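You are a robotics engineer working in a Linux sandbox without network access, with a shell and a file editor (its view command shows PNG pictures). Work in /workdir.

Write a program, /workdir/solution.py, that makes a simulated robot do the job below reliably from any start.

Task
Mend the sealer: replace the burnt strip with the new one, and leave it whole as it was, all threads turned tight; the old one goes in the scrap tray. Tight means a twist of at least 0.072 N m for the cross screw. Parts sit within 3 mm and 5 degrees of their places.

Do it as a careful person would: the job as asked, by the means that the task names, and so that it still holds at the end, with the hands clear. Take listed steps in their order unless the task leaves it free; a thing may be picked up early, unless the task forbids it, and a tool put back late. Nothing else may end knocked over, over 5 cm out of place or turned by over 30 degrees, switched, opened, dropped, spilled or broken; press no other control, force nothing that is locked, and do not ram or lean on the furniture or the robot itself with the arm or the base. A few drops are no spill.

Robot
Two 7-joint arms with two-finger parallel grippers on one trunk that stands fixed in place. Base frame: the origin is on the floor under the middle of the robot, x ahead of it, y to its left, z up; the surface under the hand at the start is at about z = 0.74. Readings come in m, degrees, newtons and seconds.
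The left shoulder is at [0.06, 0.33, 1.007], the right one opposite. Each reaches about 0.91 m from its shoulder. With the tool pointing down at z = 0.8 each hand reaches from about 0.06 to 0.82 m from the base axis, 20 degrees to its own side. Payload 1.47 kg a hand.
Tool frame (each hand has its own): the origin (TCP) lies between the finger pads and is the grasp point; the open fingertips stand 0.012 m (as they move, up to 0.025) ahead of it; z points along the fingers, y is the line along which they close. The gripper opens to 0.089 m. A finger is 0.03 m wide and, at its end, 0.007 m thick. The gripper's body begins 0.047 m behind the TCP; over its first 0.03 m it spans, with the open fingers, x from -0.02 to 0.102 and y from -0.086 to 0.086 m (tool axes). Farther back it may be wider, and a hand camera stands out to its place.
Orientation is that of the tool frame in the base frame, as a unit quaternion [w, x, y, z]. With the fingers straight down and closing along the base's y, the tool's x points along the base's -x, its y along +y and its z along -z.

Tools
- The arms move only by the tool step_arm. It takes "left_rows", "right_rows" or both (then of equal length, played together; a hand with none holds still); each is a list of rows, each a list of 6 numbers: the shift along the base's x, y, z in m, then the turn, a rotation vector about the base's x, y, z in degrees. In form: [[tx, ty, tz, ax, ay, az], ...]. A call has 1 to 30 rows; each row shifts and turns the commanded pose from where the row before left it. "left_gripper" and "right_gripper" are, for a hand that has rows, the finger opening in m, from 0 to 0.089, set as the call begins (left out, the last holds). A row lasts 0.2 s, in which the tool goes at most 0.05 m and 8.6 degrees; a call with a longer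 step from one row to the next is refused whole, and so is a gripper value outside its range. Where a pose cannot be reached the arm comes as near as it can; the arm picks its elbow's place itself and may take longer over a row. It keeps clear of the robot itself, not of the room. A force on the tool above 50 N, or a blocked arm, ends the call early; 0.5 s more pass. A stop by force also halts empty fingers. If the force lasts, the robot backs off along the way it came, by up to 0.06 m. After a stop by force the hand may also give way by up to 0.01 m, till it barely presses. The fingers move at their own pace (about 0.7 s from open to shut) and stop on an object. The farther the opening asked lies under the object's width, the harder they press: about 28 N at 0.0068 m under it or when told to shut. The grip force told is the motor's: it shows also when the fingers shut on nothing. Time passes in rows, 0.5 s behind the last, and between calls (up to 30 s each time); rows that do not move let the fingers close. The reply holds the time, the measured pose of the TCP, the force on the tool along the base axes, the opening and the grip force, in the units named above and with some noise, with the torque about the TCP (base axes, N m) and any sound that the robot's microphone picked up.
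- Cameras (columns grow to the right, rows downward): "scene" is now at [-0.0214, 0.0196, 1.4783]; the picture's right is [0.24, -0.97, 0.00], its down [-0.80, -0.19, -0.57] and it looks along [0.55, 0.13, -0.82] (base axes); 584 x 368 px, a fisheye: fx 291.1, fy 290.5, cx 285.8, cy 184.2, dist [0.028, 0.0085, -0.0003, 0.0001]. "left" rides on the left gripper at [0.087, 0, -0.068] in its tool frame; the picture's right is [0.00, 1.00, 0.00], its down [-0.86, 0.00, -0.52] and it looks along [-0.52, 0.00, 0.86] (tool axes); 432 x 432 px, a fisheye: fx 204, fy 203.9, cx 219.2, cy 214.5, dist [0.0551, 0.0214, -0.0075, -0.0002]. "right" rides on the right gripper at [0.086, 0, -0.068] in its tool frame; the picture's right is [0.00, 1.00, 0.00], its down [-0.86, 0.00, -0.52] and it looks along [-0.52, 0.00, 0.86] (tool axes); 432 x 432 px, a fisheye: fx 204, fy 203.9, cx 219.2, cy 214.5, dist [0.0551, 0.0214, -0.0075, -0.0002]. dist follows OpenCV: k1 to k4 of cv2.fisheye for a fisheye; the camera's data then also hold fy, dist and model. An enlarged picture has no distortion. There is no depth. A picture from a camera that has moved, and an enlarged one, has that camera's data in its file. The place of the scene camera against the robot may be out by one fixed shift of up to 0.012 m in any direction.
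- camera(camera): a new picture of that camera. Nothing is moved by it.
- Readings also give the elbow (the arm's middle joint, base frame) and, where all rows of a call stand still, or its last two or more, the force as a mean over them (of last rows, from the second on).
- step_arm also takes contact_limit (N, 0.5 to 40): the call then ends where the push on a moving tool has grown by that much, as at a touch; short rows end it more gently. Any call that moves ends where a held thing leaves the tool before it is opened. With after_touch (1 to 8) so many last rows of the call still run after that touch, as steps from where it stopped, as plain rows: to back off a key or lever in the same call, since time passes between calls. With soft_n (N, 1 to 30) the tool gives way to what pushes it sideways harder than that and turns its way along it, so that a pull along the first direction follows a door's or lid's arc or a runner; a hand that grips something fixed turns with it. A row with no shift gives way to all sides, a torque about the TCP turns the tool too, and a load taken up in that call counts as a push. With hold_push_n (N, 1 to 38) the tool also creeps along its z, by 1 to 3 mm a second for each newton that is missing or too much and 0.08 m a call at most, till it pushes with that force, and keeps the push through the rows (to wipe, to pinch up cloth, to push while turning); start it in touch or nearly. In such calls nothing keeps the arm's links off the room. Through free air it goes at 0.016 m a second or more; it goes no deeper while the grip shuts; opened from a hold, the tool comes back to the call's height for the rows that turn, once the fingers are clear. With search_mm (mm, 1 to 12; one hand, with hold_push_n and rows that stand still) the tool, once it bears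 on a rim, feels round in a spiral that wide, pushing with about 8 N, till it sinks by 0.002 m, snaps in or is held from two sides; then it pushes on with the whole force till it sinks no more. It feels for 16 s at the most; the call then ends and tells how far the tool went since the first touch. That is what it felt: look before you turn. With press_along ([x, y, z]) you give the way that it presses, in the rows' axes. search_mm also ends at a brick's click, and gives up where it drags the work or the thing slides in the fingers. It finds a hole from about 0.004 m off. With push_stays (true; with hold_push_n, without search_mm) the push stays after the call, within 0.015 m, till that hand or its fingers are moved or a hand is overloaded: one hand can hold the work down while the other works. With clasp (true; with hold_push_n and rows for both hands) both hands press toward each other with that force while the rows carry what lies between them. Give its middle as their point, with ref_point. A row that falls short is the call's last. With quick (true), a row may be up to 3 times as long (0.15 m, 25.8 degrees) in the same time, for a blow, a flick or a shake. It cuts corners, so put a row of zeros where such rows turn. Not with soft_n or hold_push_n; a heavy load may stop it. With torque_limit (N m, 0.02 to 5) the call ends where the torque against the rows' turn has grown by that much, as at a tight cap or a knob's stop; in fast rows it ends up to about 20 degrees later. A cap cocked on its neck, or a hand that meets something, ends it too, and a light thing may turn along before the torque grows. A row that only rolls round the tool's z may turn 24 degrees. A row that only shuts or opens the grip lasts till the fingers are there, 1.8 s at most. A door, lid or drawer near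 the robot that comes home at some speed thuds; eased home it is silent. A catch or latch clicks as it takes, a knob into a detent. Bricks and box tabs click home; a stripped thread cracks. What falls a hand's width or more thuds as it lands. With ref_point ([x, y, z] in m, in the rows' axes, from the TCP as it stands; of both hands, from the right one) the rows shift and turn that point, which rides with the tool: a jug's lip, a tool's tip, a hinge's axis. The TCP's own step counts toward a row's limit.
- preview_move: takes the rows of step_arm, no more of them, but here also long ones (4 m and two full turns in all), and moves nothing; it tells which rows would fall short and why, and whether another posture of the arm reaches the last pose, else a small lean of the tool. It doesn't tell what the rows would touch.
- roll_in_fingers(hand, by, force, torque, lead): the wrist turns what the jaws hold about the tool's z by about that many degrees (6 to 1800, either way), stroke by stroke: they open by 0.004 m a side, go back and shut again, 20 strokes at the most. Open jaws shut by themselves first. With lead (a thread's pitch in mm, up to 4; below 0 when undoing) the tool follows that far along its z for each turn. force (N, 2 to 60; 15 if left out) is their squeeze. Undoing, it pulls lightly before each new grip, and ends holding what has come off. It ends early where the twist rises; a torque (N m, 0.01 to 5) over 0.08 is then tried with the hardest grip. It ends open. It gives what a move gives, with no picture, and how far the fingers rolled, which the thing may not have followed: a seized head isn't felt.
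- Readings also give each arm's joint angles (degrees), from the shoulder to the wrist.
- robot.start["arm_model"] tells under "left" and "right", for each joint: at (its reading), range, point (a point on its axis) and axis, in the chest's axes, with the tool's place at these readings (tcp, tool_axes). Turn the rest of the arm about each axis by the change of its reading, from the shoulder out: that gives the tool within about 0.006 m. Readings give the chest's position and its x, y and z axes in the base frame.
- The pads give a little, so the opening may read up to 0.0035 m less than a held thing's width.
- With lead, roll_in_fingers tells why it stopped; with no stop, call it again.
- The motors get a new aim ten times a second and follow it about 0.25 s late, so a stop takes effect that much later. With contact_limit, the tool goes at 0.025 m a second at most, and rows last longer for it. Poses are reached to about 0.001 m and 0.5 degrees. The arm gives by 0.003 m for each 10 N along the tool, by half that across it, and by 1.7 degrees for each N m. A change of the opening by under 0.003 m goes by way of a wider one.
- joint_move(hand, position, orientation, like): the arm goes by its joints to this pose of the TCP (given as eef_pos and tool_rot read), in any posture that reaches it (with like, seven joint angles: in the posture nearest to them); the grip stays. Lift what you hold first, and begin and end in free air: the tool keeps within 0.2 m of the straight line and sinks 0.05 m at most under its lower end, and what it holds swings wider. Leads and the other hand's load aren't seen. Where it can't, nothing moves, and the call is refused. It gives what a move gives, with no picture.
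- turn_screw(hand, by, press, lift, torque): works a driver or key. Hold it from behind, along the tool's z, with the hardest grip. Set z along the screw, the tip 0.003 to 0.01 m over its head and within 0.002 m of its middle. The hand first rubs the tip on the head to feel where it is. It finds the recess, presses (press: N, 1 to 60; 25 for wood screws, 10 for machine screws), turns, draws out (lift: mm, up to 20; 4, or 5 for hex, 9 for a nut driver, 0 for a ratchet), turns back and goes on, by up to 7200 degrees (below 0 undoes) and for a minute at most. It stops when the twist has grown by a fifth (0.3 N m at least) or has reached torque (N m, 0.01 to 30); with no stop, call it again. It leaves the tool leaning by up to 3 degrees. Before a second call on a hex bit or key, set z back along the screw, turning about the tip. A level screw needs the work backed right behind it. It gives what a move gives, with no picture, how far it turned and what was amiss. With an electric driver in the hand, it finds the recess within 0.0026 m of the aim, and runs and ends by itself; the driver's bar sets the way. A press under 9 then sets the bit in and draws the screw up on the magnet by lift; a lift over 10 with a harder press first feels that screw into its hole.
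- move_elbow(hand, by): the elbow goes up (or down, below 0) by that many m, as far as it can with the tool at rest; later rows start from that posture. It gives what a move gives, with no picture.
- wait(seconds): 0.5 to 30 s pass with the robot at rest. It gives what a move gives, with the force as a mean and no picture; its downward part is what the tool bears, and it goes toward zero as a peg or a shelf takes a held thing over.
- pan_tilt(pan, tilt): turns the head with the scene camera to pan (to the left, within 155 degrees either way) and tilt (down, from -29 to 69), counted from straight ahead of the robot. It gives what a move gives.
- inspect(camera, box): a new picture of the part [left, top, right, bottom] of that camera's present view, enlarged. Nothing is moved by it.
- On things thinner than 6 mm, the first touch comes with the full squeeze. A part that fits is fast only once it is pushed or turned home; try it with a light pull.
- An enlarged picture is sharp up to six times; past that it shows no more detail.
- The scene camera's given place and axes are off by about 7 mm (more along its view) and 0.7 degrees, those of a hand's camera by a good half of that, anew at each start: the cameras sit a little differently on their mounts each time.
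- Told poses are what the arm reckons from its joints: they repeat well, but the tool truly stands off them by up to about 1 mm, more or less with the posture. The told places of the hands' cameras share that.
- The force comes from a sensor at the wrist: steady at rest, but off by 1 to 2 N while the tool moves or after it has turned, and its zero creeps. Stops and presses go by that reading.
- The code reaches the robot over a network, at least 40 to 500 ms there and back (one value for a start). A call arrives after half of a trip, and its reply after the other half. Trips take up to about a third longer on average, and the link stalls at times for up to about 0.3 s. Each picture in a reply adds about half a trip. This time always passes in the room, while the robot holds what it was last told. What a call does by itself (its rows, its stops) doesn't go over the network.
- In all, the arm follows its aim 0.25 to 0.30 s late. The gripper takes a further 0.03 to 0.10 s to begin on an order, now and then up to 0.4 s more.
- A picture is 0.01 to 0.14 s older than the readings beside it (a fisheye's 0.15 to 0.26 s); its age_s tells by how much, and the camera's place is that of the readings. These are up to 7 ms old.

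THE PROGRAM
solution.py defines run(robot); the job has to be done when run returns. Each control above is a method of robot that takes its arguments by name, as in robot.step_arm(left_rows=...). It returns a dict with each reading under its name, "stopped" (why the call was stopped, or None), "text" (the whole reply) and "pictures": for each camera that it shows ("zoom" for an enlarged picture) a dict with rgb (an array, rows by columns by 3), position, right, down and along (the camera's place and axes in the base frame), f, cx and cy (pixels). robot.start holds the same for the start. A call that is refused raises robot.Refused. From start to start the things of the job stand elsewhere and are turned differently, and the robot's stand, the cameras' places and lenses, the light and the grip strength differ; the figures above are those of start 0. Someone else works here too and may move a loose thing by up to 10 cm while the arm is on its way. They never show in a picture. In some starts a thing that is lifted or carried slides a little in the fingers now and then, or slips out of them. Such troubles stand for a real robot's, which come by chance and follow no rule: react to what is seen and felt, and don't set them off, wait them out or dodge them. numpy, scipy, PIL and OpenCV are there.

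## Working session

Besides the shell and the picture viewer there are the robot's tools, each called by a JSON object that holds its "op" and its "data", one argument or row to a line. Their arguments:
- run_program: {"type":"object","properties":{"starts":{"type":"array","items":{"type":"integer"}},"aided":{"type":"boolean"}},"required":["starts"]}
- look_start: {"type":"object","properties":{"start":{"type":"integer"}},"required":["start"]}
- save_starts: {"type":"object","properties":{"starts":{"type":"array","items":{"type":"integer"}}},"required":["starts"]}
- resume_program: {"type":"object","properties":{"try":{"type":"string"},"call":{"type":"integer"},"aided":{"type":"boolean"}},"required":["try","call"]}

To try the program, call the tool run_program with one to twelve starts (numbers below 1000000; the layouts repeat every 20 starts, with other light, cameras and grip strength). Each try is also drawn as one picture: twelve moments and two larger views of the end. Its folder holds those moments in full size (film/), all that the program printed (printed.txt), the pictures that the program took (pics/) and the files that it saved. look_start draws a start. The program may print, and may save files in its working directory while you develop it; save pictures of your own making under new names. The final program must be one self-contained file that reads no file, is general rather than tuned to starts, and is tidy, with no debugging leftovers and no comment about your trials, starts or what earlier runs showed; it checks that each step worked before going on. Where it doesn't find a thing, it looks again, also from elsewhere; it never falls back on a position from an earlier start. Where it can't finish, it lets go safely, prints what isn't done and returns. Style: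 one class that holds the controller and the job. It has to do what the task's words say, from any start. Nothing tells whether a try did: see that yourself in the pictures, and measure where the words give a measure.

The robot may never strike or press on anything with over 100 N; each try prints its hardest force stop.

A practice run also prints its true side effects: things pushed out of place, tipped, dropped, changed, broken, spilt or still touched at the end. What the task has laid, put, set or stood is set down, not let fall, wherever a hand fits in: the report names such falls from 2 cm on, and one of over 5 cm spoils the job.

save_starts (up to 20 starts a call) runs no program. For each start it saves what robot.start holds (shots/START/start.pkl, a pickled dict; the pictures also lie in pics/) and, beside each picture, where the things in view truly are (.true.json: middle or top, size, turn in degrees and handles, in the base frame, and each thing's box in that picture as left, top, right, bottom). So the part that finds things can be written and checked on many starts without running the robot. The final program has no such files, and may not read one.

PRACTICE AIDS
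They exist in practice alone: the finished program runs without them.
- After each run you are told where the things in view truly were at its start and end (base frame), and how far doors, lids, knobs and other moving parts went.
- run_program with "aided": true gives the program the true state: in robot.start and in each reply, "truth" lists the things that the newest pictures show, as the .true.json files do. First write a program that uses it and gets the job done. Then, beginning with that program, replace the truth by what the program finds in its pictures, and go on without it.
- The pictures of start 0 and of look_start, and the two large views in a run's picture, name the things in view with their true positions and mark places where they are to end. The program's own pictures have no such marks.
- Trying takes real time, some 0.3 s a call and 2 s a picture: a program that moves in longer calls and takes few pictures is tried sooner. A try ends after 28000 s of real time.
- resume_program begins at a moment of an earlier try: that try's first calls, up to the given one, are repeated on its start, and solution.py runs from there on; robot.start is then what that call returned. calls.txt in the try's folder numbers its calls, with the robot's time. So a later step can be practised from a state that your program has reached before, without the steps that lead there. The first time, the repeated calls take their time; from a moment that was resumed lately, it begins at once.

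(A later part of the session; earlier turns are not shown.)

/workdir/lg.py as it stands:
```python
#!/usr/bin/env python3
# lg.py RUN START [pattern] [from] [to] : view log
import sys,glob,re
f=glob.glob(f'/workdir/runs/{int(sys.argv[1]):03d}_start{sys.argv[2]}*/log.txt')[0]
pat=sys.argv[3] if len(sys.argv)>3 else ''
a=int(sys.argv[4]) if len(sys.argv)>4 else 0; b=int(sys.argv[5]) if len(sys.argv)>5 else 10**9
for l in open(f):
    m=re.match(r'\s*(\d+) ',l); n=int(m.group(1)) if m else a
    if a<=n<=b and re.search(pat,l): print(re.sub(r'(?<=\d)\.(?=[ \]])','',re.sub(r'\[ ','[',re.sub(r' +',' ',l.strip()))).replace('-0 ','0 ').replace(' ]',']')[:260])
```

{"op": "run_program", "data": {
  "starts": [140,141,142,143,144,145,146,147,148,149,150,151],
  "aided": true
}}

```text
start 140: the program ran to its end; ended at 1475 s after 845 calls; force stops 0; side effects: none; picture: runs/035_start140/film.png
truly, at the start (base frame, m): new strip middle [0.272, 0.3, 0.764], turned -90.0 degrees; strip cover middle [0.402, 0.03, 0.82], turned -90.0 degrees; sealer arm middle [0.402, 0.027, 0.851], turned -90.0 degrees; hinge pin middle [0.395, 0.182, 0.846], turned -90.0 degrees; sealer scrap top [0.48, -0.305, 0.756], turned -90.0 degrees; sealer body middle [0.401, 0.03, 0.805], turned -90.0 degrees; cross screwdriver middle [0.262, -0.27, 0.767], turned 90.0 degrees; sealer board middle [0.467, 0.0, 0.754], turned -90.0 degrees; scrap tray middle [0.48, -0.305, 0.762], turned -90.0 degrees; leaflet middle [0.635, 0.2, 0.885], turned -90.0 degrees
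truly, at the end (base frame, m): new strip middle [0.227, -0.04, 0.756], turned -90.0 degrees; strip cover middle [0.402, 0.03, 0.82], turned -90.0 degrees; sealer arm middle [0.283, 0.027, 0.773], turned -90.0 degrees; hinge pin middle [0.396, 0.304, 0.761], turned -90.0 degrees; cross screw middle [0.402, 0.148, 0.813], turned -90.0 degrees; cross screw middle [0.402, -0.088, 0.813], turned -90.0 degrees; sealer scrap top [0.48, -0.305, 0.756], turned -90.0 degrees; sealer body middle [0.401, 0.03, 0.805], turned -90.0 degrees; sealer board middle [0.467, 0.0, 0.754], turned -90.0 degrees; cross screwdriver middle [0.258, -0.27, 0.765], turned 93.0 degrees; scrap tray middle [0.48, -0.305, 0.762], turned -90.0 degrees; leaflet middle [0.635, 0.2, 0.885], turned -90.0 degrees
Trying to T pin: the pin slipped out of the fingers.
Trying to T driver: the driver slipped out of the fingers.

start 141: the program ran to its end; ended at 1090 s after 734 calls; force stops 0; side effects: none; picture: runs/035_start141/film.png
truly, at the start (base frame, m): new strip middle [0.272, 0.35, 0.764], turned -90.0 degrees; strip cover middle [0.402, 0.08, 0.82], turned -90.0 degrees; sealer arm middle [0.402, 0.077, 0.851], turned -90.0 degrees; hinge pin middle [0.395, 0.232, 0.846], turned -90.0 degrees; sealer scrap top [0.48, -0.255, 0.756], turned -90.0 degrees; leaflet middle [0.635, 0.25, 0.885], turned -90.0 degrees; sealer body middle [0.401, 0.08, 0.805], turned -90.0 degrees; sealer board middle [0.467, 0.05, 0.754], turned -90.0 degrees; scrap tray middle [0.48, -0.255, 0.762], turned -90.0 degrees
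truly, at the end (base frame, m): new strip middle [0.247, 0.08, 0.756], turned -90.0 degrees; strip cover middle [0.402, 0.08, 0.82], turned -90.0 degrees; sealer arm middle [0.296, 0.069, 0.773], turned -90.0 degrees; hinge pin middle [0.396, 0.356, 0.761], turned -90.0 degrees; cross screw middle [0.402, 0.198, 0.813], turned -90.0 degrees; cross screw middle [0.402, -0.038, 0.813], turned -90.0 degrees; sealer scrap top [0.48, -0.255, 0.756], turned -90.0 degrees; sealer body middle [0.401, 0.08, 0.805], turned -90.0 degrees; sealer board middle [0.467, 0.05, 0.754], turned -90.0 degrees; leaflet middle [0.635, 0.25, 0.885], turned -90.0 degrees; scrap tray middle [0.48, -0.255, 0.762], turned -90.0 degrees; cross screwdriver middle [0.262, -0.22, 0.767], turned 90.0 degrees
Trying to T upset: the new strip is nowhere to be seen.

start 142: the program ran to its end; ended at 1292 s after 773 calls; force stops 0; side effects: none; picture: runs/035_start142/film.png
truly, at the start (base frame, m): new strip middle [0.322, 0.3, 0.764], turned -90.0 degrees; strip cover middle [0.452, 0.03, 0.82], turned -90.0 degrees; sealer arm middle [0.452, 0.027, 0.851], turned -90.0 degrees; hinge pin middle [0.445, 0.182, 0.846], turned -90.0 degrees; sealer scrap top [0.53, -0.305, 0.756], turned -90.0 degrees; cross screwdriver middle [0.312, -0.27, 0.767], turned 90.0 degrees; sealer body middle [0.451, 0.03, 0.805], turned -90.0 degrees; scrap tray middle [0.53, -0.305, 0.762], turned -90.0 degrees; sealer board middle [0.517, 0.0, 0.754], turned -90.0 degrees; leaflet middle [0.685, 0.2, 0.885], turned -90.0 degrees
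truly, at the end (base frame, m): new strip middle [0.297, 0.03, 0.756], turned -90.0 degrees; strip cover middle [0.452, 0.03, 0.82], turned -90.0 degrees; sealer arm middle [0.452, 0.028, 0.851], turned -90.0 degrees; hinge pin middle [0.446, 0.182, 0.846], turned 88.0 degrees; cross screw middle [0.452, 0.148, 0.813], turned -90.0 degrees; sealer scrap top [0.53, -0.305, 0.756], turned -90.0 degrees; cross screwdriver middle [0.315, -0.271, 0.767], turned 86.0 degrees; scrap tray middle [0.53, -0.305, 0.762], turned -90.0 degrees
Trying to T pin: the pin slipped out of the fingers.
Trying to T driver: the left arm fell short of its aim.
Trying to T driver: the driver has shifted in the fingers.
Trying to T arm: the arm slipped out of the fingers.
The sealer is mended.

start 143: the program ran to its end; ended at 1262 s after 668 calls; force stops 0; side effects: none; picture: runs/035_start143/film.png
truly, at the start (base frame, m): new strip middle [0.272, 0.25, 0.764], turned -90.0 degrees; strip cover middle [0.402, -0.02, 0.82], turned -90.0 degrees; sealer arm middle [0.402, -0.023, 0.851], turned -90.0 degrees; hinge pin middle [0.395, 0.132, 0.846], turned -90.0 degrees; sealer scrap top [0.48, -0.355, 0.756], turned -90.0 degrees; sealer body middle [0.4, -0.02, 0.805], turned -90.0 degrees; leaflet middle [0.635, 0.15, 0.885], turned -90.0 degrees; sealer board middle [0.467, -0.05, 0.754], turned -90.0 degrees; cross screwdriver middle [0.262, -0.32, 0.767], turned 90.0 degrees; scrap tray middle [0.48, -0.355, 0.762], turned -90.0 degrees
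truly, at the end (base frame, m): new strip middle [0.248, -0.02, 0.756], turned -90.0 degrees; strip cover middle [0.402, -0.02, 0.82], turned -90.0 degrees; sealer arm middle [0.298, -0.022, 0.773], turned -90.0 degrees; hinge pin middle [0.396, 0.251, 0.761], turned -90.0 degrees; cross screw middle [0.402, 0.098, 0.813], turned -90.0 degrees; cross screw middle [0.402, -0.138, 0.813], turned -90.0 degrees; sealer scrap top [0.48, -0.355, 0.756], turned -90.0 degrees; sealer body middle [0.401, -0.02, 0.805], turned -90.0 degrees; sealer board middle [0.467, -0.05, 0.754], turned -90.0 degrees; cross screwdriver middle [0.262, -0.32, 0.767], turned 90.0 degrees; leaflet middle [0.635, 0.15, 0.885], turned -90.0 degrees
Trying to T upset: the new strip is nowhere to be seen.
Trying to T upset: the new strip is nowhere to be seen.

start 144: the program ran to its end; ended at 1348 s after 737 calls; force stops 0; side effects: none; picture: runs/035_start144/film.png
truly, at the start (base frame, m): new strip middle [0.272, 0.3, 0.764], turned -90.0 degrees; strip cover middle [0.402, 0.03, 0.82], turned -90.0 degrees; sealer arm middle [0.402, 0.027, 0.851], turned -90.0 degrees; hinge pin middle [0.395, 0.182, 0.846], turned -90.0 degrees; sealer scrap top [0.48, -0.305, 0.756], turned -90.0 degrees; sealer body middle [0.401, 0.03, 0.805], turned -90.0 degrees; leaflet middle [0.635, 0.2, 0.885], turned -90.0 degrees; cross screwdriver middle [0.262, -0.27, 0.767], turned 90.0 degrees; sealer board middle [0.467, 0.0, 0.754], turned -90.0 degrees; scrap tray middle [0.48, -0.305, 0.762], turned -90.0 degrees
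truly, at the end (base frame, m): new strip middle [0.392, 0.053, 0.83], turned -90.0 degrees; strip cover middle [0.402, 0.03, 0.82], turned -90.0 degrees; sealer arm middle [0.299, 0.029, 0.773], turned -90.0 degrees; hinge pin middle [0.397, 0.305, 0.761], turned -90.0 degrees; cross screw middle [0.402, -0.088, 0.813], turned -90.0 degrees; sealer scrap top [0.48, -0.305, 0.756], turned -90.0 degrees; cross screwdriver middle [0.262, -0.27, 0.767], turned 90.0 degrees; scrap tray middle [0.48, -0.305, 0.762], turned -90.0 degrees; sealer body middle [0.401, 0.03, 0.805], turned -90.0 degrees; sealer board middle [0.467, 0.0, 0.754], turned -90.0 degrees
Trying to T pin: the pin slipped out of the fingers.
Trying to T strip: the new strip slipped out of the fingers.
Trying to T strip: the new strip is nowhere to be seen.

start 145: the program ran to its end; ended at 1043 s after 651 calls; force stops 0; side effects: none; picture: runs/035_start145/film.png
truly, at the start (base frame, m): new strip middle [0.272, 0.25, 0.764], turned -90.0 degrees; strip cover middle [0.402, -0.02, 0.82], turned -90.0 degrees; sealer arm middle [0.402, -0.023, 0.851], turned -90.0 degrees; hinge pin middle [0.395, 0.132, 0.846], turned -90.0 degrees; sealer scrap top [0.48, -0.355, 0.756], turned -90.0 degrees; leaflet middle [0.635, 0.15, 0.885], turned -90.0 degrees; sealer body middle [0.4, -0.02, 0.805], turned -90.0 degrees; cross screwdriver middle [0.262, -0.32, 0.767], turned 90.0 degrees; sealer board middle [0.467, -0.05, 0.754], turned -90.0 degrees; scrap tray middle [0.48, -0.355, 0.762], turned -90.0 degrees
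truly, at the end (base frame, m): new strip middle [0.248, -0.02, 0.756], turned -90.0 degrees; strip cover middle [0.402, -0.02, 0.82], turned -90.0 degrees; sealer arm middle [0.403, -0.022, 0.851], turned -90.0 degrees; hinge pin middle [0.396, 0.132, 0.846], turned -90.0 degrees; cross screw middle [0.402, 0.098, 0.813], turned -90.0 degrees; sealer scrap top [0.48, -0.355, 0.756], turned -90.0 degrees; cross screwdriver middle [0.26, -0.321, 0.76], turned 91.0 degrees; scrap tray middle [0.48, -0.355, 0.762], turned -90.0 degrees
Trying to T upset: the new strip slipped out of the fingers.
Trying to T driver: the driver slipped out of the fingers.
Trying to T arm: the arm slipped out of the fingers.
The sealer is mended.

start 146: the program ran to its end; ended at 1473 s after 940 calls; force stops 0; side effects: none; picture: runs/035_start146/film.png
truly, at the start (base frame, m): new strip middle [0.322, 0.3, 0.764], turned -90.0 degrees; strip cover middle [0.452, 0.03, 0.82], turned -90.0 degrees; sealer arm middle [0.452, 0.027, 0.851], turned -90.0 degrees; hinge pin middle [0.445, 0.182, 0.846], turned -90.0 degrees; sealer scrap top [0.53, -0.305, 0.756], turned -90.0 degrees; sealer body middle [0.45, 0.03, 0.805], turned -90.0 degrees; cross screwdriver middle [0.312, -0.27, 0.767], turned 90.0 degrees; leaflet middle [0.685, 0.2, 0.885], turned -90.0 degrees; sealer board middle [0.517, 0.0, 0.754], turned -90.0 degrees; scrap tray middle [0.53, -0.305, 0.762], turned -90.0 degrees
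truly, at the end (base frame, m): new strip middle [0.298, 0.031, 0.756], turned -90.0 degrees; strip cover middle [0.452, 0.03, 0.82], turned -90.0 degrees; sealer arm middle [0.327, 0.021, 0.77], turned -91.0 degrees; hinge pin middle [0.447, 0.302, 0.761], turned -90.0 degrees; cross screw middle [0.452, -0.088, 0.813], turned -90.0 degrees; sealer scrap top [0.53, -0.305, 0.756], turned -90.0 degrees; sealer body middle [0.451, 0.03, 0.805], turned -90.0 degrees; sealer board middle [0.517, 0.0, 0.754], turned -90.0 degrees; cross screwdriver middle [0.306, -0.27, 0.76], turned 90.0 degrees; scrap tray middle [0.53, -0.305, 0.762], turned -90.0 degrees; leaflet middle [0.685, 0.2, 0.885], turned -90.0 degrees
Trying to T driver: the driver slipped out of the fingers.
Trying to T arm: the arm slipped out of the fingers.

start 147: the program ran to its end; ended at 634 s after 417 calls; force stops 0; side effects: none; picture: runs/035_start147/film.png
truly, at the start (base frame, m): new strip middle [0.272, 0.4, 0.764], turned -90.0 degrees; strip cover middle [0.402, 0.13, 0.82], turned -90.0 degrees; sealer arm middle [0.402, 0.127, 0.851], turned -90.0 degrees; hinge pin middle [0.395, 0.282, 0.846], turned -90.0 degrees; sealer scrap top [0.48, -0.205, 0.756], turned -90.0 degrees; sealer body middle [0.401, 0.13, 0.805], turned -90.0 degrees; sealer board middle [0.467, 0.1, 0.754], turned -90.0 degrees; scrap tray middle [0.48, -0.205, 0.762], turned -90.0 degrees; leaflet middle [0.635, 0.3, 0.885], turned -90.0 degrees; cross screwdriver middle [0.262, -0.17, 0.767], turned 90.0 degrees
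truly, at the end (base frame, m): new strip middle [0.272, 0.4, 0.764], turned -90.0 degrees; strip cover middle [0.404, 0.131, 0.82], turned -89.0 degrees; sealer arm middle [0.431, 0.011, 0.842], turned -2.0 degrees; hinge pin middle [0.396, 0.283, 0.846], turned -89.0 degrees; cross screw middle [0.403, 0.249, 0.813], turned -89.0 degrees; sealer scrap top [0.48, -0.205, 0.756], turned -90.0 degrees; leaflet middle [0.635, 0.3, 0.885], turned -90.0 degrees; cross screwdriver middle [0.281, -0.17, 0.767], turned 89.0 degrees; scrap tray middle [0.48, -0.205, 0.762], turned -90.0 degrees
Trying to T pin: the pin slipped out of the fingers.
Trying to T upset: the right arm stopped (stopped in row 25 (right hand): the arm was blocked; the commanded pose is now the measured one).
Trying to T upset: the right arm fell short of its aim.
Trying to T upset: the right arm fell short of its aim.
Trying to free: the right arm fell short of its aim.
Trying to free: the right arm fell short of its aim.
Trying to free: the right arm fell short of its aim.
Trying to T strip: the right arm fell short of its aim.
Trying to T strip: the right arm fell short of its aim.
Trying to T strip: the right arm fell short of its aim.
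Trying to free: the right arm fell short of its aim.
Trying to free: the right arm fell short of its aim.
Trying to free: the right arm fell short of its aim.
Trying to T driver: the right arm fell short of its aim.
Trying to T driver: the right arm fell short of its aim.
Trying to T driver: the right arm fell short of its aim.
Trying to free: the right arm fell short of its aim.
Trying to free: the right arm fell short of its aim.
Trying to free: the right arm fell short of its aim.
Trying to T arm: the right arm fell short of its aim.
Trying to T arm: the right arm fell short of its aim.
Trying to T arm: the arm slipped out of the fingers.
The sealer is mended.

start 148: the program ran to its end; ended at 1040 s after 946 calls; force stops 0; side effects: none; picture: runs/035_start148/film.png
truly, at the start (base frame, m): new strip middle [0.272, 0.4, 0.764], turned -90.0 degrees; strip cover middle [0.402, 0.13, 0.82], turned -90.0 degrees; sealer arm middle [0.402, 0.127, 0.851], turned -90.0 degrees; hinge pin middle [0.395, 0.282, 0.846], turned -90.0 degrees; sealer scrap top [0.48, -0.205, 0.756], turned -90.0 degrees; leaflet middle [0.635, 0.3, 0.885], turned -90.0 degrees; sealer body middle [0.401, 0.13, 0.805], turned -90.0 degrees; sealer board middle [0.467, 0.1, 0.754], turned -90.0 degrees; cross screwdriver middle [0.262, -0.17, 0.767], turned 90.0 degrees; scrap tray middle [0.48, -0.205, 0.762], turned -90.0 degrees
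truly, at the end (base frame, m): new strip middle [0.272, 0.4, 0.764], turned -90.0 degrees; strip cover middle [0.396, 0.129, 0.82], turned -88.0 degrees; sealer arm middle [0.292, 0.117, 0.773], turned -90.0 degrees; hinge pin middle [0.269, 0.275, 0.783], turned 176.0 degrees; cross screw middle [0.392, 0.247, 0.813], turned -88.0 degrees; sealer scrap top [0.48, -0.205, 0.756], turned -90.0 degrees; sealer body middle [0.395, 0.129, 0.805], turned -88.0 degrees; sealer board middle [0.467, 0.1, 0.754], turned -90.0 degrees; cross screwdriver middle [0.262, -0.17, 0.767], turned 90.0 degrees; leaflet middle [0.635, 0.3, 0.885], turned -90.0 degrees; scrap tray middle [0.48, -0.205, 0.762], turned -90.0 degrees
Trying to T pin: the pin slipped out of the fingers.
Trying to T pin: the pin is nowhere to be seen.
Trying to T pin: the pin is nowhere to be seen.
Trying to lift off the arm: the arm slipped out of the fingers.
Trying to lift off the arm: the arm slipped out of the fingers.

start 149: the program ran to its end; ended at 1257 s after 917 calls; force stops 0; side effects: none; picture: runs/035_start149/film.png
truly, at the start (base frame, m): new strip middle [0.272, 0.25, 0.764], turned -90.0 degrees; strip cover middle [0.402, -0.02, 0.82], turned -90.0 degrees; sealer arm middle [0.402, -0.023, 0.851], turned -90.0 degrees; hinge pin middle [0.395, 0.132, 0.846], turned -90.0 degrees; sealer scrap top [0.48, -0.355, 0.756], turned -90.0 degrees; sealer body middle [0.4, -0.02, 0.805], turned -90.0 degrees; leaflet middle [0.635, 0.15, 0.885], turned -90.0 degrees; sealer board middle [0.467, -0.05, 0.754], turned -90.0 degrees; cross screwdriver middle [0.262, -0.32, 0.767], turned 90.0 degrees
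truly, at the end (base frame, m): new strip middle [0.247, -0.022, 0.756], turned -90.0 degrees; strip cover middle [0.402, -0.02, 0.82], turned -90.0 degrees; sealer arm middle [0.296, -0.033, 0.773], turned -90.0 degrees; hinge pin middle [0.319, 0.132, 0.783], turned -81.0 degrees; cross screw middle [0.402, 0.098, 0.813], turned -90.0 degrees; cross screw middle [0.402, -0.138, 0.813], turned -90.0 degrees; sealer scrap top [0.48, -0.355, 0.756], turned -90.0 degrees; sealer body middle [0.4, -0.02, 0.805], turned -90.0 degrees; sealer board middle [0.467, -0.05, 0.754], turned -90.0 degrees; cross screwdriver middle [0.281, -0.32, 0.767], turned 89.0 degrees; scrap tray middle [0.48, -0.355, 0.762], turned -90.0 degrees; leaflet middle [0.635, 0.15, 0.885], turned -90.0 degrees
Trying to find the sealer: the new strip is nowhere to be seen.
Trying to T pin: the pin slipped out of the fingers.
Trying to T pin: the pin is nowhere to be seen.
Trying to T pin: the pin is nowhere to be seen.

start 150: the program ran to its end; ended at 1288 s after 871 calls; force stops 0; side effects: none; picture: runs/035_start150/film.png
truly, at the start (base frame, m): new strip middle [0.272, 0.3, 0.764], turned -90.0 degrees; strip cover middle [0.402, 0.03, 0.82], turned -90.0 degrees; sealer arm middle [0.402, 0.027, 0.851], turned -90.0 degrees; hinge pin middle [0.395, 0.182, 0.846], turned -90.0 degrees; sealer scrap top [0.48, -0.305, 0.756], turned -90.0 degrees; sealer body middle [0.401, 0.03, 0.805], turned -90.0 degrees; sealer board middle [0.467, 0.0, 0.754], turned -90.0 degrees; cross screwdriver middle [0.262, -0.27, 0.767], turned 90.0 degrees; scrap tray middle [0.48, -0.305, 0.762], turned -90.0 degrees; leaflet middle [0.635, 0.2, 0.885], turned -90.0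 degrees
truly, at the end (base frame, m): new strip middle [0.248, 0.029, 0.756], turned -90.0 degrees; strip cover middle [0.402, 0.03, 0.82], turned -90.0 degrees; sealer arm middle [0.403, 0.028, 0.851], turned -90.0 degrees; hinge pin middle [0.396, 0.182, 0.846], turned -89.0 degrees; cross screw middle [0.402, 0.148, 0.813], turned -90.0 degrees; sealer scrap top [0.48, -0.305, 0.756], turned -90.0 degrees; cross screwdriver middle [0.265, -0.27, 0.762], turned 87.0 degrees; scrap tray middle [0.48, -0.305, 0.762], turned -90.0 degrees
Trying to T driver: the driver slipped out of the fingers.
Trying to T arm: the arm slipped out of the fingers.
The sealer is mended.

start 151: the program ran to its end; ended at 1451 s after 808 calls; force stops 0; side effects: none; picture: runs/035_start151/film.png
truly, at the start (base frame, m): new strip middle [0.272, 0.3, 0.764], turned -90.0 degrees; strip cover middle [0.402, 0.03, 0.82], turned -90.0 degrees; sealer arm middle [0.402, 0.027, 0.851], turned -90.0 degrees; hinge pin middle [0.395, 0.182, 0.846], turned -90.0 degrees; sealer scrap top [0.48, -0.305, 0.756], turned -90.0 degrees; leaflet middle [0.635, 0.2, 0.885], turned -90.0 degrees; sealer body middle [0.401, 0.03, 0.805], turned -90.0 degrees; scrap tray middle [0.48, -0.305, 0.762], turned -90.0 degrees; cross screwdriver middle [0.262, -0.27, 0.767], turned 90.0 degrees; sealer board middle [0.467, 0.0, 0.754], turned -90.0 degrees
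truly, at the end (base frame, m): new strip middle [0.349, 0.141, 0.756], turned -90.0 degrees; strip cover middle [0.402, 0.03, 0.82], turned -90.0 degrees; sealer arm middle [0.255, 0.042, 0.768], turned -90.0 degrees; hinge pin middle [0.395, 0.304, 0.761], turned -90.0 degrees; cross screw middle [0.402, 0.148, 0.813], turned -90.0 degrees; cross screw middle [0.402, -0.088, 0.813], turned -90.0 degrees; sealer scrap top [0.48, -0.305, 0.756], turned -90.0 degrees; sealer body middle [0.401, 0.03, 0.805], turned -90.0 degrees; sealer board middle [0.467, 0.0, 0.754], turned -90.0 degrees; cross screwdriver middle [0.262, -0.27, 0.767], turned 90.0 degrees; scrap tray middle [0.48, -0.305, 0.762], turned -90.0 degrees; leaflet middle [0.635, 0.2, 0.885], turned -90.0 degrees
Trying to T pin: the pin slipped out of the fingers.
Trying to T upset: something is in the way of the arm.
Trying to T upset: something is in the way of the arm.
Trying to T upset: the arm is not where it was let go.
Trying to T strip: the new strip slipped out of the fingers.
Trying to T strip: the new strip slipped out of the fingers.
```

```bash
cd /workdir && for s in 140 141 142 143 144 145 146 147 148 149 150 151; do echo "== $s"; ./lg.py 035 $s 'STEP|TROUBLE|FAILED|SLIP|DRAG|ROLL|UPSET|CAPPED|END' | cut -c1-150; done
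```

```text
== 140
0 0 STEP 0 find the sealer real 0
47 69 STEP 1 T pin real 143
64 110 SLIP pin induced [-36.46 234.96 62 -0.09 -0.09 -90.2]
64 110 TROUBLE the pin slipped out of the fingers
108 171 STEP 2 lift off the arm real 263
149 230 STEP 3 find the tools real 361
223 354 STEP 4 T drag real 591
223 354 DRAG arm left [-30 0 0] from [-106.05 0.05 -77 0 0 -0.06] pressing
300 432 DRAGGED arm [-16 83 85] 179
300 432 STEP 5 T upset real 878
321 503 ROLL new strip left [0 0 -1]
335 538 UPSET new strip 2
535 905 ROLL new strip left [1 0 0]
569 964 STEP 6 T strip real 1949
614 1026 STEP 7 T driver real 2012
667 1127 SLIP driver induced [59.96 -22.2 164.18 -69.26 -69.39 69.43]
667 1127 TROUBLE the driver slipped out of the fingers
703 1194 DRAG driver left [24 0 0] from [77.17 117.94 -46.8 -0.33 -5.75 173.39] pressing
720 1229 DRAG driver left [16 0 0] from [82.21 117.03 -46.8 -0.19 -5.85 176.2] pressing
825 1442 STEP 8 T arm real 2650
842 1466 CAPPED
== 141
0 0 STEP 0 find the sealer real 0
111 128 STEP 1 T pin real 282
141 175 STEP 2 lift off the arm real 342
182 222 STEP 3 find the tools real 436
255 329 STEP 4 T drag real 660
255 329 DRAG pin left [30 0 0] from [-18.97 276.86 -53 0 0 -90.32] pressing
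276 359 DRAGGED pin [0 -2 7] 3
276 359 STEP 5 T upset real 730
296 386 ROLL new strip left [0 0 -1]
311 418 ROLL new strip right [1 0 -0]
323 449 UPSET new strip 3
556 806 TROUBLE the new strip is nowhere to be seen
735 1089 CAPPED
== 142
0 0 STEP 0 find the sealer real 0
43 65 STEP 1 T pin real 129
60 101 SLIP pin induced [-55.58 188.58 61.94 0.18 0 -90.48]
60 101 TROUBLE the pin slipped out of the fingers
115 193 STEP 2 lift off the arm real 317
156 247 STEP 3 find the tools real 417
230 362 STEP 4 T drag real 641
230 362 DRAG driver right [30 0 0] from [-140.47 -349.44 -46.8 -3.8 0.01 -0.24] pressing
242 391 DRAGGED driver [15 0 0] -3
242 391 STEP 5 T upset real 702
263 425 ROLL new strip left [0 0 -1]
277 458 UPSET new strip 2
372 637 ROLL new strip left [1 0 0]
406 695 STEP 6 T strip real 1336
451 754 STEP 7 T driver real 1405
499 848 TROUBLE the left arm fell short of its aim
536 914 TROUBLE the driver has shifted in the fingers
652 1122 STEP 8 T arm real 1899
676 1161 SLIP arm induced [-88.61 -4.89 73.7 0 0.08 -0.13]
676 1161 TROUBLE the arm slipped out of the fingers
727 1226 STEP 9 T pin in real 2007
765 1286 STEP 10 clear the hands real 2071
767 1292 END real 2075
== 143
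0 0 STEP 0 find the sealer real 0
51 67 STEP 1 T pin real 127
81 131 STEP 2 lift off the arm real 187
123 188 STEP 3 find the tools real 258
198 310 STEP 4 T drag real 477
198 310 DRAG pin left [30 0 0] from [-19.61 272.02 -53 0 0 -89.85] pressing
216 346 DRAGGED pin [0 -3 8] 2
216 346 STEP 5 T upset real 546
236 378 ROLL new strip left [0 0 -1]
250 411 ROLL new strip right [1 0 -0]
262 445 UPSET new strip 3
473 858 TROUBLE the new strip is nowhere to be seen
663 1230 TROUBLE the new strip is nowhere to be seen
669 1256 CAPPED
== 144
0 0 STEP 0 find the sealer real 0
42 70 STEP 1 T pin real 120
59 110 SLIP pin induced [-24.34 263.96 62.3 -0.18 -0.18 -90.14]
59 110 TROUBLE the pin slipped out of the fingers
104 176 STEP 2 lift off the arm real 247
145 235 STEP 3 find the tools real 346
219 368 STEP 4 T drag real 593
219 368 DRAG pin left [30 0 0] from [-19.07 275.09 -53 0 0 -90.1] pressing
237 403 DRAGGED pin [1 -1 6] 2
237 403 STEP 5 T upset real 662
296 502 ROLL arm left [0 0 1]
311 540 ROLL arm right [-1 0 0]
324 574 UPSET arm 3
404 691 STEP 6 T strip real 1182
427 729 SLIP new strip induced [1.8 -3.45 57.6 0.32 -0.24 -0.22]
427 729 TROUBLE the new strip slipped out of the fingers
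614 1096 TROUBLE the new strip is nowhere to be seen
734 1318 CAPPED
== 145
0 0 STEP 0 find the sealer real 0
47 63 STEP 1 T pin real 118
77 120 STEP 2 lift off the arm real 176
118 176 STEP 3 find the tools real 245
191 290 STEP 4 T drag real 458
191 290 DRAG driver right [30 0 0] from [-140.41 -350.04 -46.8 -3.8 0.01 -0.32] pressing
203 319 DRAGGED driver [18 0 0] 2
203 319 STEP 5 T upset real 517
224 353 SLIP new strip real [-129.38 269.57 -36 0 -0.4 0.09]
224 353 TROUBLE the new strip slipped out of the fingers
275 410 STEP 6 T strip real 663
318 461 STEP 7 T driver real 761
371 560 SLIP driver induced [42.69 -48.96 170.81 -69.46 -69.31 68.94]
371 560 TROUBLE the driver slipped out of the fingers
379 570 DRAG driver left [32 0 0] from [65.71 55.93 -46.8 -0.1 -5.9 177.88] pressing
487 796 STEP 8 T arm real 1330
518 845 SLIP arm induced [0.71 -5.53 40.66 -0.12 -0.25 0.13]
518 845 TROUBLE the arm slipped out of the fingers
573 925 STEP 9 T pin in real 1477
646 1038 STEP 10 clear the hands real 1649
647 1042 END real 1652
== 146
0 0 STEP 0 find the sealer real 0
42 62 STEP 1 T pin real 108
72 116 STEP 2 lift off the arm real 169
113 173 STEP 3 find the tools real 239
187 294 STEP 4 T drag real 458
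187 294 DRAG pin left [30 0 0] from [-18.65 271.8 -53 0 0 -90.25] pressing
205 330 DRAGGED pin [1 0 2] -1
205 330 STEP 5 T upset real 526
225 361 ROLL new strip left [0 0 -1]
239 394 UPSET new strip 2
305 497 ROLL new strip left [1 0 0]
340 557 STEP 6 T strip real 955
385 619 STEP 7 T driver real 1055
432 713 SLIP driver induced [5.54 -110.99 187.05 -68.64 -69.06 68.8]
432 713 TROUBLE the driver slipped out of the fingers
616 1020 STEP 8 T arm real 1680
640 1062 SLIP arm induced [-94.74 -6.24 25.5 0 0.16 -0.04]
640 1062 TROUBLE the arm slipped out of the fingers
937 1442 CAPPED
== 147
0 0 STEP 0 find the sealer real 0
102 129 STEP 1 T pin real 272
119 161 SLIP pin induced [-56.63 187.08 61.8 -0.18 -0.18 -91.57]
119 161 TROUBLE the pin slipped out of the fingers
156 219 STEP 2 lift off the arm real 420
197 266 STEP 3 find the tools real 499
270 377 STEP 4 T drag real 723
270 377 DRAG driver right [30 0 0] from [-139.73 -349.96 -46.8 -3.8 0.01 -0.3] pressing
295 438 DRAGGED driver [17 0 0] 2
295 438 STEP 5 T upset real 869
316 473 ROLL arm left [0 0 -1]
329 505 UPSET arm 2
331 517 TROUBLE the right arm stopped (stopped in row 25 (right hand): the arm was blocked; the commanded pose is now the measured one)
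332 519 ROLL arm right [1 0 0]
333 525 TROUBLE the right arm fell short of its aim
334 526 ROLL arm right [1 0 0]
335 527 TROUBLE the right arm fell short of its aim
335 527 FAILED T upset the right arm fell short of its aim
336 529 ROLL arm right [1 0 0]
337 530 TROUBLE the right arm fell short of its aim
338 531 ROLL arm right [1 0 0]
339 532 TROUBLE the right arm fell short of its aim
340 533 ROLL arm right [1 0 0]
341 534 TROUBLE the right arm fell short of its aim
341 534 STEP 6 T strip real 1017
342 535 ROLL arm right [1 0 0]
343 536 TROUBLE the right arm fell short of its aim
344 537 ROLL arm right [1 0 0]
345 538 TROUBLE the right arm fell short of its aim
346 540 ROLL arm right [1 0 0]
347 540 TROUBLE the right arm fell short of its aim
347 540 FAILED T strip the right arm fell short of its aim
348 542 ROLL arm right [1 0 0]
349 543 TROUBLE the right arm fell short of its aim
350 544 ROLL arm right [1 0 0]
351 545 TROUBLE the right arm fell short of its aim
352 546 ROLL arm right [1 0 0]
353 547 TROUBLE the right arm fell short of its aim
353 547 STEP 7 T driver real 1039
354 548 ROLL arm right [1 0 0]
355 549 TROUBLE the right arm fell short of its aim
356 550 ROLL arm right [1 0 0]
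357 551 TROUBLE the right arm fell short of its aim
358 553 ROLL arm right [1 0 0]
359 554 TROUBLE the right arm fell short of its aim
359 554 FAILED T driver the right arm fell short of its aim
360 555 ROLL arm right [1 0 0]
361 556 TROUBLE the right arm fell short of its aim
362 557 ROLL arm right [1 0 0]
363 558 TROUBLE the right arm fell short of its aim
364 559 ROLL arm right [1 0 0]
365 560 TROUBLE the right arm fell short of its aim
365 560 STEP 8 T arm real 1061
366 562 ROLL arm right [1 0 0]
367 562 TROUBLE the right arm fell short of its aim
368 564 ROLL arm right [1 0 0]
369 564 TROUBLE the right arm fell short of its aim
370 566 ROLL arm right [1 0 0]
372 570 SLIP arm induced [-0.99 -175.06 168.11 -70.27 64.78 70.62]
372 570 TROUBLE the arm slipped out of the fingers
372 570 FAILED T arm the arm slipped out of the fingers
372 570 STEP 9 T pin in real 1077
411 629 STEP 10 clear the hands real 1180
413 634 END real 1185
== 148
0 0 STEP 0 find the sealer real 0
51 62 STEP 1 T pin real 131
67 95 SLIP pin real [-33.83 153.42 61.37 0.27 -0.09 -90.39]
67 95 TROUBLE the pin slipped out of the fingers
254 284 TROUBLE the pin is nowhere to be seen
408 451 TROUBLE the pin is nowhere to be seen
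408 451 FAILED T pin the pin is nowhere to be seen
408 451 STEP 2 lift off the arm real 1103
432 489 SLIP arm real [-103.71 -11.2 38.22 0.33 -0.49 -0.21]
432 489 TROUBLE the arm slipped out of the fingers
626 709 SLIP arm real [-105.09 -10.87 20.5 0.34 -0.16 0.36]
626 709 TROUBLE the arm slipped out of the fingers
915 990 ROLL arm left [-1 0 0]
945 1040 CAPPED
== 149
0 0 STEP 0 find the sealer real 0
158 208 TROUBLE the new strip is nowhere to be seen
236 296 STEP 1 T pin real 690
251 329 SLIP pin induced [-74.08 152.58 31.4 0 0 -88.74]
251 329 TROUBLE the pin slipped out of the fingers
353 454 DRAG pin left [0 32 0] from [-27.9 142.46 9 0 0 175.66] pressing
495 646 TROUBLE the pin is nowhere to be seen
634 823 TROUBLE the pin is nowhere to be seen
634 823 FAILED T pin the pin is nowhere to be seen
634 823 STEP 2 lift off the arm real 1971
676 882 STEP 3 find the tools real 2027
725 958 STEP 4 T drag real 2178
725 958 DRAG driver right [30 0 0] from [-140.27 -350.84 -46.8 -3.8 0.01 -0.41] pressing
737 985 DRAGGED driver [17 1 0] 2
737 985 STEP 5 T upset real 2223
758 1017 ROLL new strip left [0 0 -1]
772 1047 ROLL new strip right [1 0 0]
785 1079 UPSET new strip 3
916 1227 CAPPED
== 150
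0 0 STEP 0 find the sealer real 0
52 58 STEP 1 T pin real 134
82 113 STEP 2 lift off the arm real 186
124 162 STEP 3 find the tools real 252
200 274 STEP 4 T drag real 482
200 274 DRAG driver right [30 0 0] from [-140.11 -350.05 -46.8 -3.8 0 -0.08] pressing
212 301 DRAGGED driver [17 0 0] 0
212 301 STEP 5 T upset real 538
233 329 ROLL new strip left [0 0 -1]
247 360 UPSET new strip 2
407 586 ROLL new strip left [1 0 0]
441 637 STEP 6 T strip real 1313
486 691 STEP 7 T driver real 1379
540 782 SLIP driver induced [91.37 20.09 141.51 -68.21 -68.02 69.66]
540 782 TROUBLE the driver slipped out of the fingers
612 885 DRAG driver left [32 0 0] from [60.41 158.72 -46.8 -0.11 5.9 -177.82] pressing
625 919 DRAG driver left [24 0 0] from [77.3 159.56 -46.8 -0.1 -5.91 178.03] pressing
735 1119 STEP 8 T arm real 2170
765 1159 SLIP arm induced [-75.52 -3.09 62.71 -0.14 0.02 -0.36]
765 1159 TROUBLE the arm slipped out of the fingers
826 1228 STEP 9 T pin in real 2310
865 1283 STEP 10 clear the hands real 2374
867 1288 END real 2377
== 151
0 0 STEP 0 find the sealer real 0
98 161 STEP 1 T pin real 276
115 202 SLIP pin induced [-35.45 239.08 61.5 0 0 -89.91]
115 202 TROUBLE the pin slipped out of the fingers
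160 271 STEP 2 lift off the arm real 438
201 333 STEP 3 find the tools real 538
274 478 STEP 4 T drag real 801
274 478 DRAG pin left [30 0 0] from [-19.46 275.41 -53 0 0 -89.88] pressing
294 515 DRAGGED pin [-1 -3 8] 2
294 515 STEP 5 T upset real 881
314 560 ROLL arm left [0 0 -1]
328 599 ROLL arm right [1 0 -0]
341 637 UPSET arm 3
600 1108 TROUBLE something is in the way of the arm
608 1123 TROUBLE something is in the way of the arm
647 1158 TROUBLE the arm is not where it was let go
647 1158 FAILED T upset the arm is not where it was let go
647 1158 STEP 6 T strip real 2215
668 1214 SLIP new strip real [-129.15 278.31 -35.5 0 -0.16 -0.35]
668 1214 TROUBLE the new strip slipped out of the fingers
699 1262 SLIP new strip induced [-40.68 85.5 56.1 -0.08 0.16 0.14]
699 1262 TROUBLE the new strip slipped out of the fingers
805 1421 CAPPED
```

```bash
cd /workdir && for s in 141 147 149 151 140; do echo "== $s"; ./lg.py 035 $s 'fit.*new strip|SPOT|CAL|STEP 1|truth' 0 160 | cut -c1-150 | head -24; done
```

```text
== 141
37 51 CAL left 0.83 [3.65 -1.78 1.47 -0.03 0.28 0.21] [409.84 71.33 814 0 0 -0.35]
41 59 fit13 new strip 0.42 moved [5.21 -3.7 0 0 0 0.08] at [-209.21 252.7 -62 0 0 -179.92]
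41 59 fit14 new strip 0.48 moved [2.29 -19.54 0 0 0 0.03] at [-206.29 268.54 -54 0 0 -179.97]
44 59 fit15 new strip 0.38 moved [3.85 -0.13 0 0 0 0.27] at [-210.14 268.66 -54 0 0 -179.7]
45 59 fit16 new strip 0.37 moved [4.63 4.19 0 0 0 -0.7] at [-208.63 285.31 -62 0 0 179.3]
45 59 fit17 new strip 0.42 moved [2.47 -4.08 0 0 0 0.11] at [-206.47 293.58 -54 0 0 -179.89]
48 59 fit18 new strip 0.23 moved [-4.35 -4.89 0 0 0 1.27] at [-202.14 298.48 -54 0 0 -178.62]
49 59 fit19 new strip 0.37 moved [1.9 -12.28 0 0 0 -1.38] at [-205.9 220.78 -62 0 0 178.62]
49 59 fit20 new strip 0.42 moved [-0.15 -4.95 0 0 0 -1.16] at [-203.85 213.45 -54 0 0 178.84]
52 59 fit21 new strip 0.33 moved [4.08 -12.64 0 0 0 2.96] at [-207.67 226.17 -54 0 0 -178.2]
53 59 fit22 new strip 0.44 moved [3.75 -5.73 0 0 0 0.12] at [-207.75 170.73 -62 0 0 -179.88]
53 59 fit23 new strip 0.45 moved [0.11 -0.42 0 0 0 -0.64] at [-204.11 165.42 -54 0 0 179.36]
55 59 fit24 new strip 0.24 moved [0.22 0.45 0 0 0 0.21] at [-204.33 164.97 -54 0 0 179.56]
55 59 SPOT new strip left False
55 59 truth new strip [-130 269 -50] yaw -90.0 tilt 0 z [-54 -46]
59 76 fit25 new strip 0.40 moved [-1.13 0.94 0 0 0 -0.01] at [-202.87 132.56 -62 0 0 179.99]
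59 76 fit26 new strip 0.42 moved [2.27 10.74 0 0 0 -0.1] at [-206.27 122.76 -54 0 0 179.9]
62 76 fit27 new strip 0.37 moved [3.73 7.4 0 0 0 0.33] at [-210.02 115.36 -54 0 0 -179.77]
63 76 fit28 new strip 0.45 moved [3.79 -0.76 0 0 0 -0.49] at [-207.79 -32.24 -62 0 0 179.51]
63 76 fit29 new strip 0.49 moved [1.43 -14.11 0 0 0 -0.35] at [-205.43 -18.89 -54 0 0 179.65]
66 76 fit30 new strip 0.27 moved [-0.38 8.78 0 0 0 -3.14] at [-205.1 -27.67 -54 0 0 176.52]
67 76 fit31 new strip 0.42 moved [5 -8.67 0 0 0 0.03] at [-209 101.67 -62 0 0 -179.97]
67 76 fit32 new strip 0.49 moved [2.1 8.15 0 0 0 -0.01] at [-206.1 84.85 -54 0 0 179.99]
70 76 fit33 new strip 0.37 moved [1.51 -9.19 0 0 0 1.76] at [-207.6 94.04 -54 0 0 -178.25]
== 147
39 59 CAL left 0.75 [3.51 0.14 -1.21 0.29 -0.02 -0.17] [405.53 140 814 0 0 0.64]
43 67 fit13 new strip 0.33 moved [-0.63 0.96 0 0 0 0.16] at [-203.37 212.04 -62 0 0 -179.84]
43 67 fit14 new strip 0.35 moved [0.11 8.92 0 0 0 -1.04] at [-204.11 204.08 -54 0 0 178.96]
44 67 fit15 new strip 0.44 moved [-0.48 -0.27 0 0 0 -0.05] at [-203.52 162.27 -62 0 0 179.95]
44 67 fit16 new strip 0.31 moved [2.26 1.14 0 0 0 -0.02] at [-206.26 160.86 -54 0 0 179.98]
47 67 fit17 new strip 0.15 moved [-0.27 -0.03 0 0 0 0.07] at [-203.24 162.3 -62 0 0 -179.98]
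48 67 fit18 new strip 0.39 moved [5.21 8.35 0 0 0 -0.35] at [-209.21 245.15 -62 0 0 179.65]
48 67 fit19 new strip 0.41 moved [2.4 10.83 0 0 0 -0.11] at [-206.4 242.67 -54 0 0 179.89]
51 67 fit20 new strip 0.28 moved [0.3 0.08 0 0 0 -0.03] at [-206.69 242.59 -54 0 0 179.86]
52 67 fit21 new strip 0.40 moved [4.52 15.65 0 0 0 -0.87] at [-208.52 278.35 -62 0 0 179.13]
52 67 fit22 new strip 0.40 moved [2.55 16.32 0 0 0 -0.01] at [-206.55 277.68 -54 0 0 179.99]
55 67 fit23 new strip 0.20 moved [0.25 -0.17 0 0 0 0.09] at [-206.8 277.85 -54 0 0 -179.92]
55 67 SPOT new strip left False
55 67 truth new strip [-129 270 -50] yaw -90.0 tilt 0 z [-54 -46]
59 82 fit24 new strip 0.33 moved [5.3 19.86 0 0 0 -0.07] at [-209.3 104.64 -62 0 0 179.93]
59 82 fit25 new strip 0.25 moved [2.51 0.24 0 0 0 -0.07] at [-206.51 124.26 -54 0 0 179.93]
60 82 fit26 new strip 0.37 moved [5.25 -4.93 0 0 0 -0.06] at [-209.25 82.93 -62 0 0 179.94]
60 82 fit27 new strip 0.30 moved [2.47 -0.99 0 0 0 -0.06] at [-206.47 78.99 -54 0 0 179.94]
61 82 fit28 new strip 0.50 moved [4.12 -4.33 0 0 0 -0.76] at [-208.12 -33.17 -62 0 0 179.24]
61 82 fit29 new strip 0.59 moved [2.03 -7.97 0 0 0 -0.36] at [-206.03 -29.53 -54 0 0 179.64]
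64 82 fit30 new strip 0.19 moved [-4.11 3.93 0 0 0 -0.75] at [-201.94 -33.49 -54 0 0 178.89]
65 82 fit31 new strip 0.42 moved [1.76 -16.6 0 0 0 1.39] at [-205.76 42.1 -62 0 0 -178.61]
65 82 fit32 new strip 0.45 moved [0.33 -12.59 0 0 0 -0.93] at [-204.33 38.09 -54 0 0 179.07]
68 82 fit33 new strip 0.10 moved [-0.41 0.24 0 0 0 0.06] at [-203.92 37.84 -54 0 0 179.13]
== 149
36 53 CAL left 0.78 [6.37 2.32 -7.2 -0.13 0.82 -0.03] [404.72 2.26 814 0 0 1.17]
40 61 fit13 new strip 0.41 moved [-0.33 -6.05 0 0 0 0.01] at [-203.67 303.05 -62 0 0 -179.99]
40 61 fit14 new strip 0.51 moved [3.25 13.46 0 0 0 -0.15] at [-207.25 283.54 -54 0 0 179.85]
43 61 fit15 new strip 0.31 moved [0.16 -0.12 0 0 0 0.13] at [-207.41 283.67 -54 0 0 179.98]
44 61 fit16 new strip 0.46 moved [0.35 -3.18 0 0 0 -0.17] at [-204.35 217.68 -62 0 0 179.83]
44 61 fit17 new strip 0.46 moved [-0.19 -9.71 0 0 0 -1.33] at [-203.81 224.21 -54 0 0 178.67]
47 61 fit18 new strip 0.28 moved [-0.61 -0.6 0 0 0 0.05] at [-203.74 218.28 -62 0 0 179.88]
48 61 fit19 new strip 0.38 moved [1.56 -13.97 0 0 0 -1.38] at [-205.56 175.97 -62 0 0 178.62]
48 61 fit20 new strip 0.41 moved [0.78 -11.4 0 0 0 0.1] at [-204.78 173.4 -54 0 0 -179.9]
51 61 fit21 new strip 0.18 moved [-2.32 -3.07 0 0 0 -1.48] at [-202.47 176.48 -54 0 0 178.62]
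52 61 fit22 new strip 0.34 moved [7.5 -14.79 0 0 0 1.34] at [-211.5 352.29 -62 0 0 -178.66]
52 61 fit23 new strip 0.37 moved [4.77 -8.18 0 0 0 1.37] at [-208.77 345.68 -54 0 0 -178.63]
52 61 SPOT new strip left False
52 61 truth new strip [-129 270 -50] yaw -90.0 tilt 0 z [-54 -46]
56 77 fit24 new strip 0.43 moved [-0.26 -1.49 0 0 0 -0.03] at [-203.74 128.99 -62 0 0 179.97]
56 77 fit25 new strip 0.41 moved [3.29 -8.93 0 0 0 -0.03] at [-207.29 136.43 -54 0 0 179.97]
59 77 fit26 new strip 0.28 moved [6.7 -2.37 0 0 0 0.02] at [-210.44 131.37 -62 0 0 179.99]
60 77 fit27 new strip 0.45 moved [0.54 -15.2 0 0 0 0.29] at [-204.54 37.7 -62 0 0 -179.71]
60 77 fit28 new strip 0.41 moved [0.99 -11.87 0 0 0 -0.01] at [-204.99 34.37 -54 0 0 179.99]
63 77 fit29 new strip 0.29 moved [-0.38 -0.11 0 0 0 -0.27] at [-204.16 37.81 -62 0 0 -179.98]
64 77 fit30 new strip 0.34 moved [6 11.96 0 0 0 0.35] at [-210 73.54 -62 0 0 -179.65]
64 77 fit31 new strip 0.41 moved [3.42 14.55 0 0 0 0.06] at [-207.42 70.95 -54 0 0 -179.94]
67 77 fit32 new strip 0.31 moved [0.13 -14.66 0 0 0 -0.02] at [-207.56 85.61 -54 0 0 -179.96]
68 77 fit33 new strip 0.35 moved [1.23 -11.52 0 0 0 -0.76] at [-205.23 -6.48 -62 0 0 179.24]
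== 151
36 63 CAL left 0.77 [-0.35 6.22 1.2 0.33 -0.01 0.01] [405.83 32 814 0 0 0.1]
40 72 fit13 new strip 0.31 moved [6.1 5.6 0 0 0 -0.08] at [-208.6 307.9 -62 0 0 179.92]
40 72 fit14 new strip 0.37 moved [3.3 15.86 0 0 0 -0.05] at [-205.8 297.64 -54 0 0 179.95]
41 72 fit15 new strip 0.44 moved [6.02 -0.74 0 0 0 -0.04] at [-208.52 264.74 -62 0 0 179.96]
41 72 fit16 new strip 0.40 moved [3.1 -2.11 0 0 0 -0.09] at [-205.6 266.11 -54 0 0 179.91]
44 72 fit17 new strip 0.29 moved [1.87 -5.64 0 0 0 2.02] at [-210.39 270.38 -62 0 0 -178.02]
45 72 fit18 new strip 0.40 moved [1.97 0.32 0 0 0 -1.01] at [-205.97 223.18 -62 0 0 178.99]
45 72 fit19 new strip 0.30 moved [1.22 4.19 0 0 0 -0.19] at [-205.22 219.31 -54 0 0 179.81]
46 72 fit20 new strip 0.46 moved [3.99 -10.03 0 0 0 0.03] at [-207.99 179.53 -62 0 0 -179.97]
46 72 fit21 new strip 0.44 moved [1.45 -13.5 0 0 0 -0.09] at [-205.45 183 -54 0 0 179.91]
49 72 fit22 new strip 0.25 moved [-3.06 0.19 0 0 0 -1.8] at [-204.94 179.34 -62 0 0 178.23]
49 72 SPOT new strip left False
49 72 truth new strip [-128 271 -50] yaw -90.0 tilt 0 z [-54 -46]
53 92 fit23 new strip 0.51 moved [4.25 3.03 0 0 0 -0.4] at [-208.25 -34.53 -62 0 0 179.6]
53 92 fit24 new strip 0.50 moved [1.73 -0.13 0 0 0 -0.29] at [-205.73 -31.37 -54 0 0 179.71]
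56 92 fit25 new strip 0.30 moved [4.25 8.68 0 0 0 0.6] at [-212.56 -43.18 -62 0 0 -179.81]
57 92 fit26 new strip 0.20 moved [4.89 12.41 0 0 0 -0.14] at [-208.89 100.09 -62 0 0 179.86]
57 92 fit27 new strip 0.29 moved [1.73 -10.3 0 0 0 -0.09] at [-205.73 122.8 -54 0 0 179.91]
58 92 fit28 new strip 0.22 moved [4.83 -2.6 0 0 0 -0.08] at [-208.83 73.1 -62 0 0 179.92]
58 92 fit29 new strip 0.26 moved [1.93 1.26 0 0 0 -0.09] at [-205.93 69.24 -54 0 0 179.91]
59 92 fit30 new strip 0.43 moved [4.03 -5.12 0 0 0 -0.13] at [-208.03 23.12 -62 0 0 179.87]
59 92 fit31 new strip 0.41 moved [1.63 -4.65 0 0 0 -0.21] at [-205.63 22.65 -54 0 0 179.79]
62 92 fit32 new strip 0.19 moved [-0.85 2.72 0 0 0 0.58] at [-207.19 20.41 -62 0 0 -179.55]
62 92 SPOT new strip left False
== 140
36 60 CAL left 0.81 [-1.27 3.51 2.23 -0.04 -0.25 -0.17] [425.26 33.64 814 0 0 -0.49]
40 69 fit13 new strip 0.52 moved [4.92 3.14 0 0 0 0.04] at [-207.42 244.36 -62 0 0 -179.96]
40 69 fit14 new strip 0.48 moved [2.12 -15.4 0 0 0 -0.09] at [-204.62 262.9 -54 0 0 179.91]
43 69 fit15 new strip 0.28 moved [-0.22 -7.64 0 0 0 -0.04] at [-207.21 252 -62 0 0 180]
44 69 fit16 new strip 0.72 moved [0.23 -0.65 0 0 0 -0.07] at [-130.73 269.15 -62 0 0 179.93]
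44 69 fit17 new strip 0.84 moved [-0.53 -2.11 0 0 0 -0.04] at [-129.97 270.61 -54 0 0 179.96]
47 69 fit18 new strip 0.83 moved [0.01 -0.01 0 0 0 0.05] at [-129.99 270.62 -54 0 0 -179.99]
47 69 SPOT new strip left [-129.99 270.62 -54 0 0 -179.99]
47 69 truth new strip [-130 270 -50] yaw -90.0 tilt 0 z [-54 -46]
47 69 STEP 1 T pin real 143
78 115 SPOT pin left [-44.34 234.11 -51.28 1.12 -0.74 -91.89] askew
78 115 truth hinge pin [-31 233 -53] yaw -91.0 tilt 90 z [-65 -41]
108 171 truth hinge pin [-6 274 -53] yaw -90.0 tilt 90 z [-65 -41]
149 230 truth sealer arm [-106 -3 -41] yaw -90.0 tilt 0 z [-62 -19]
```

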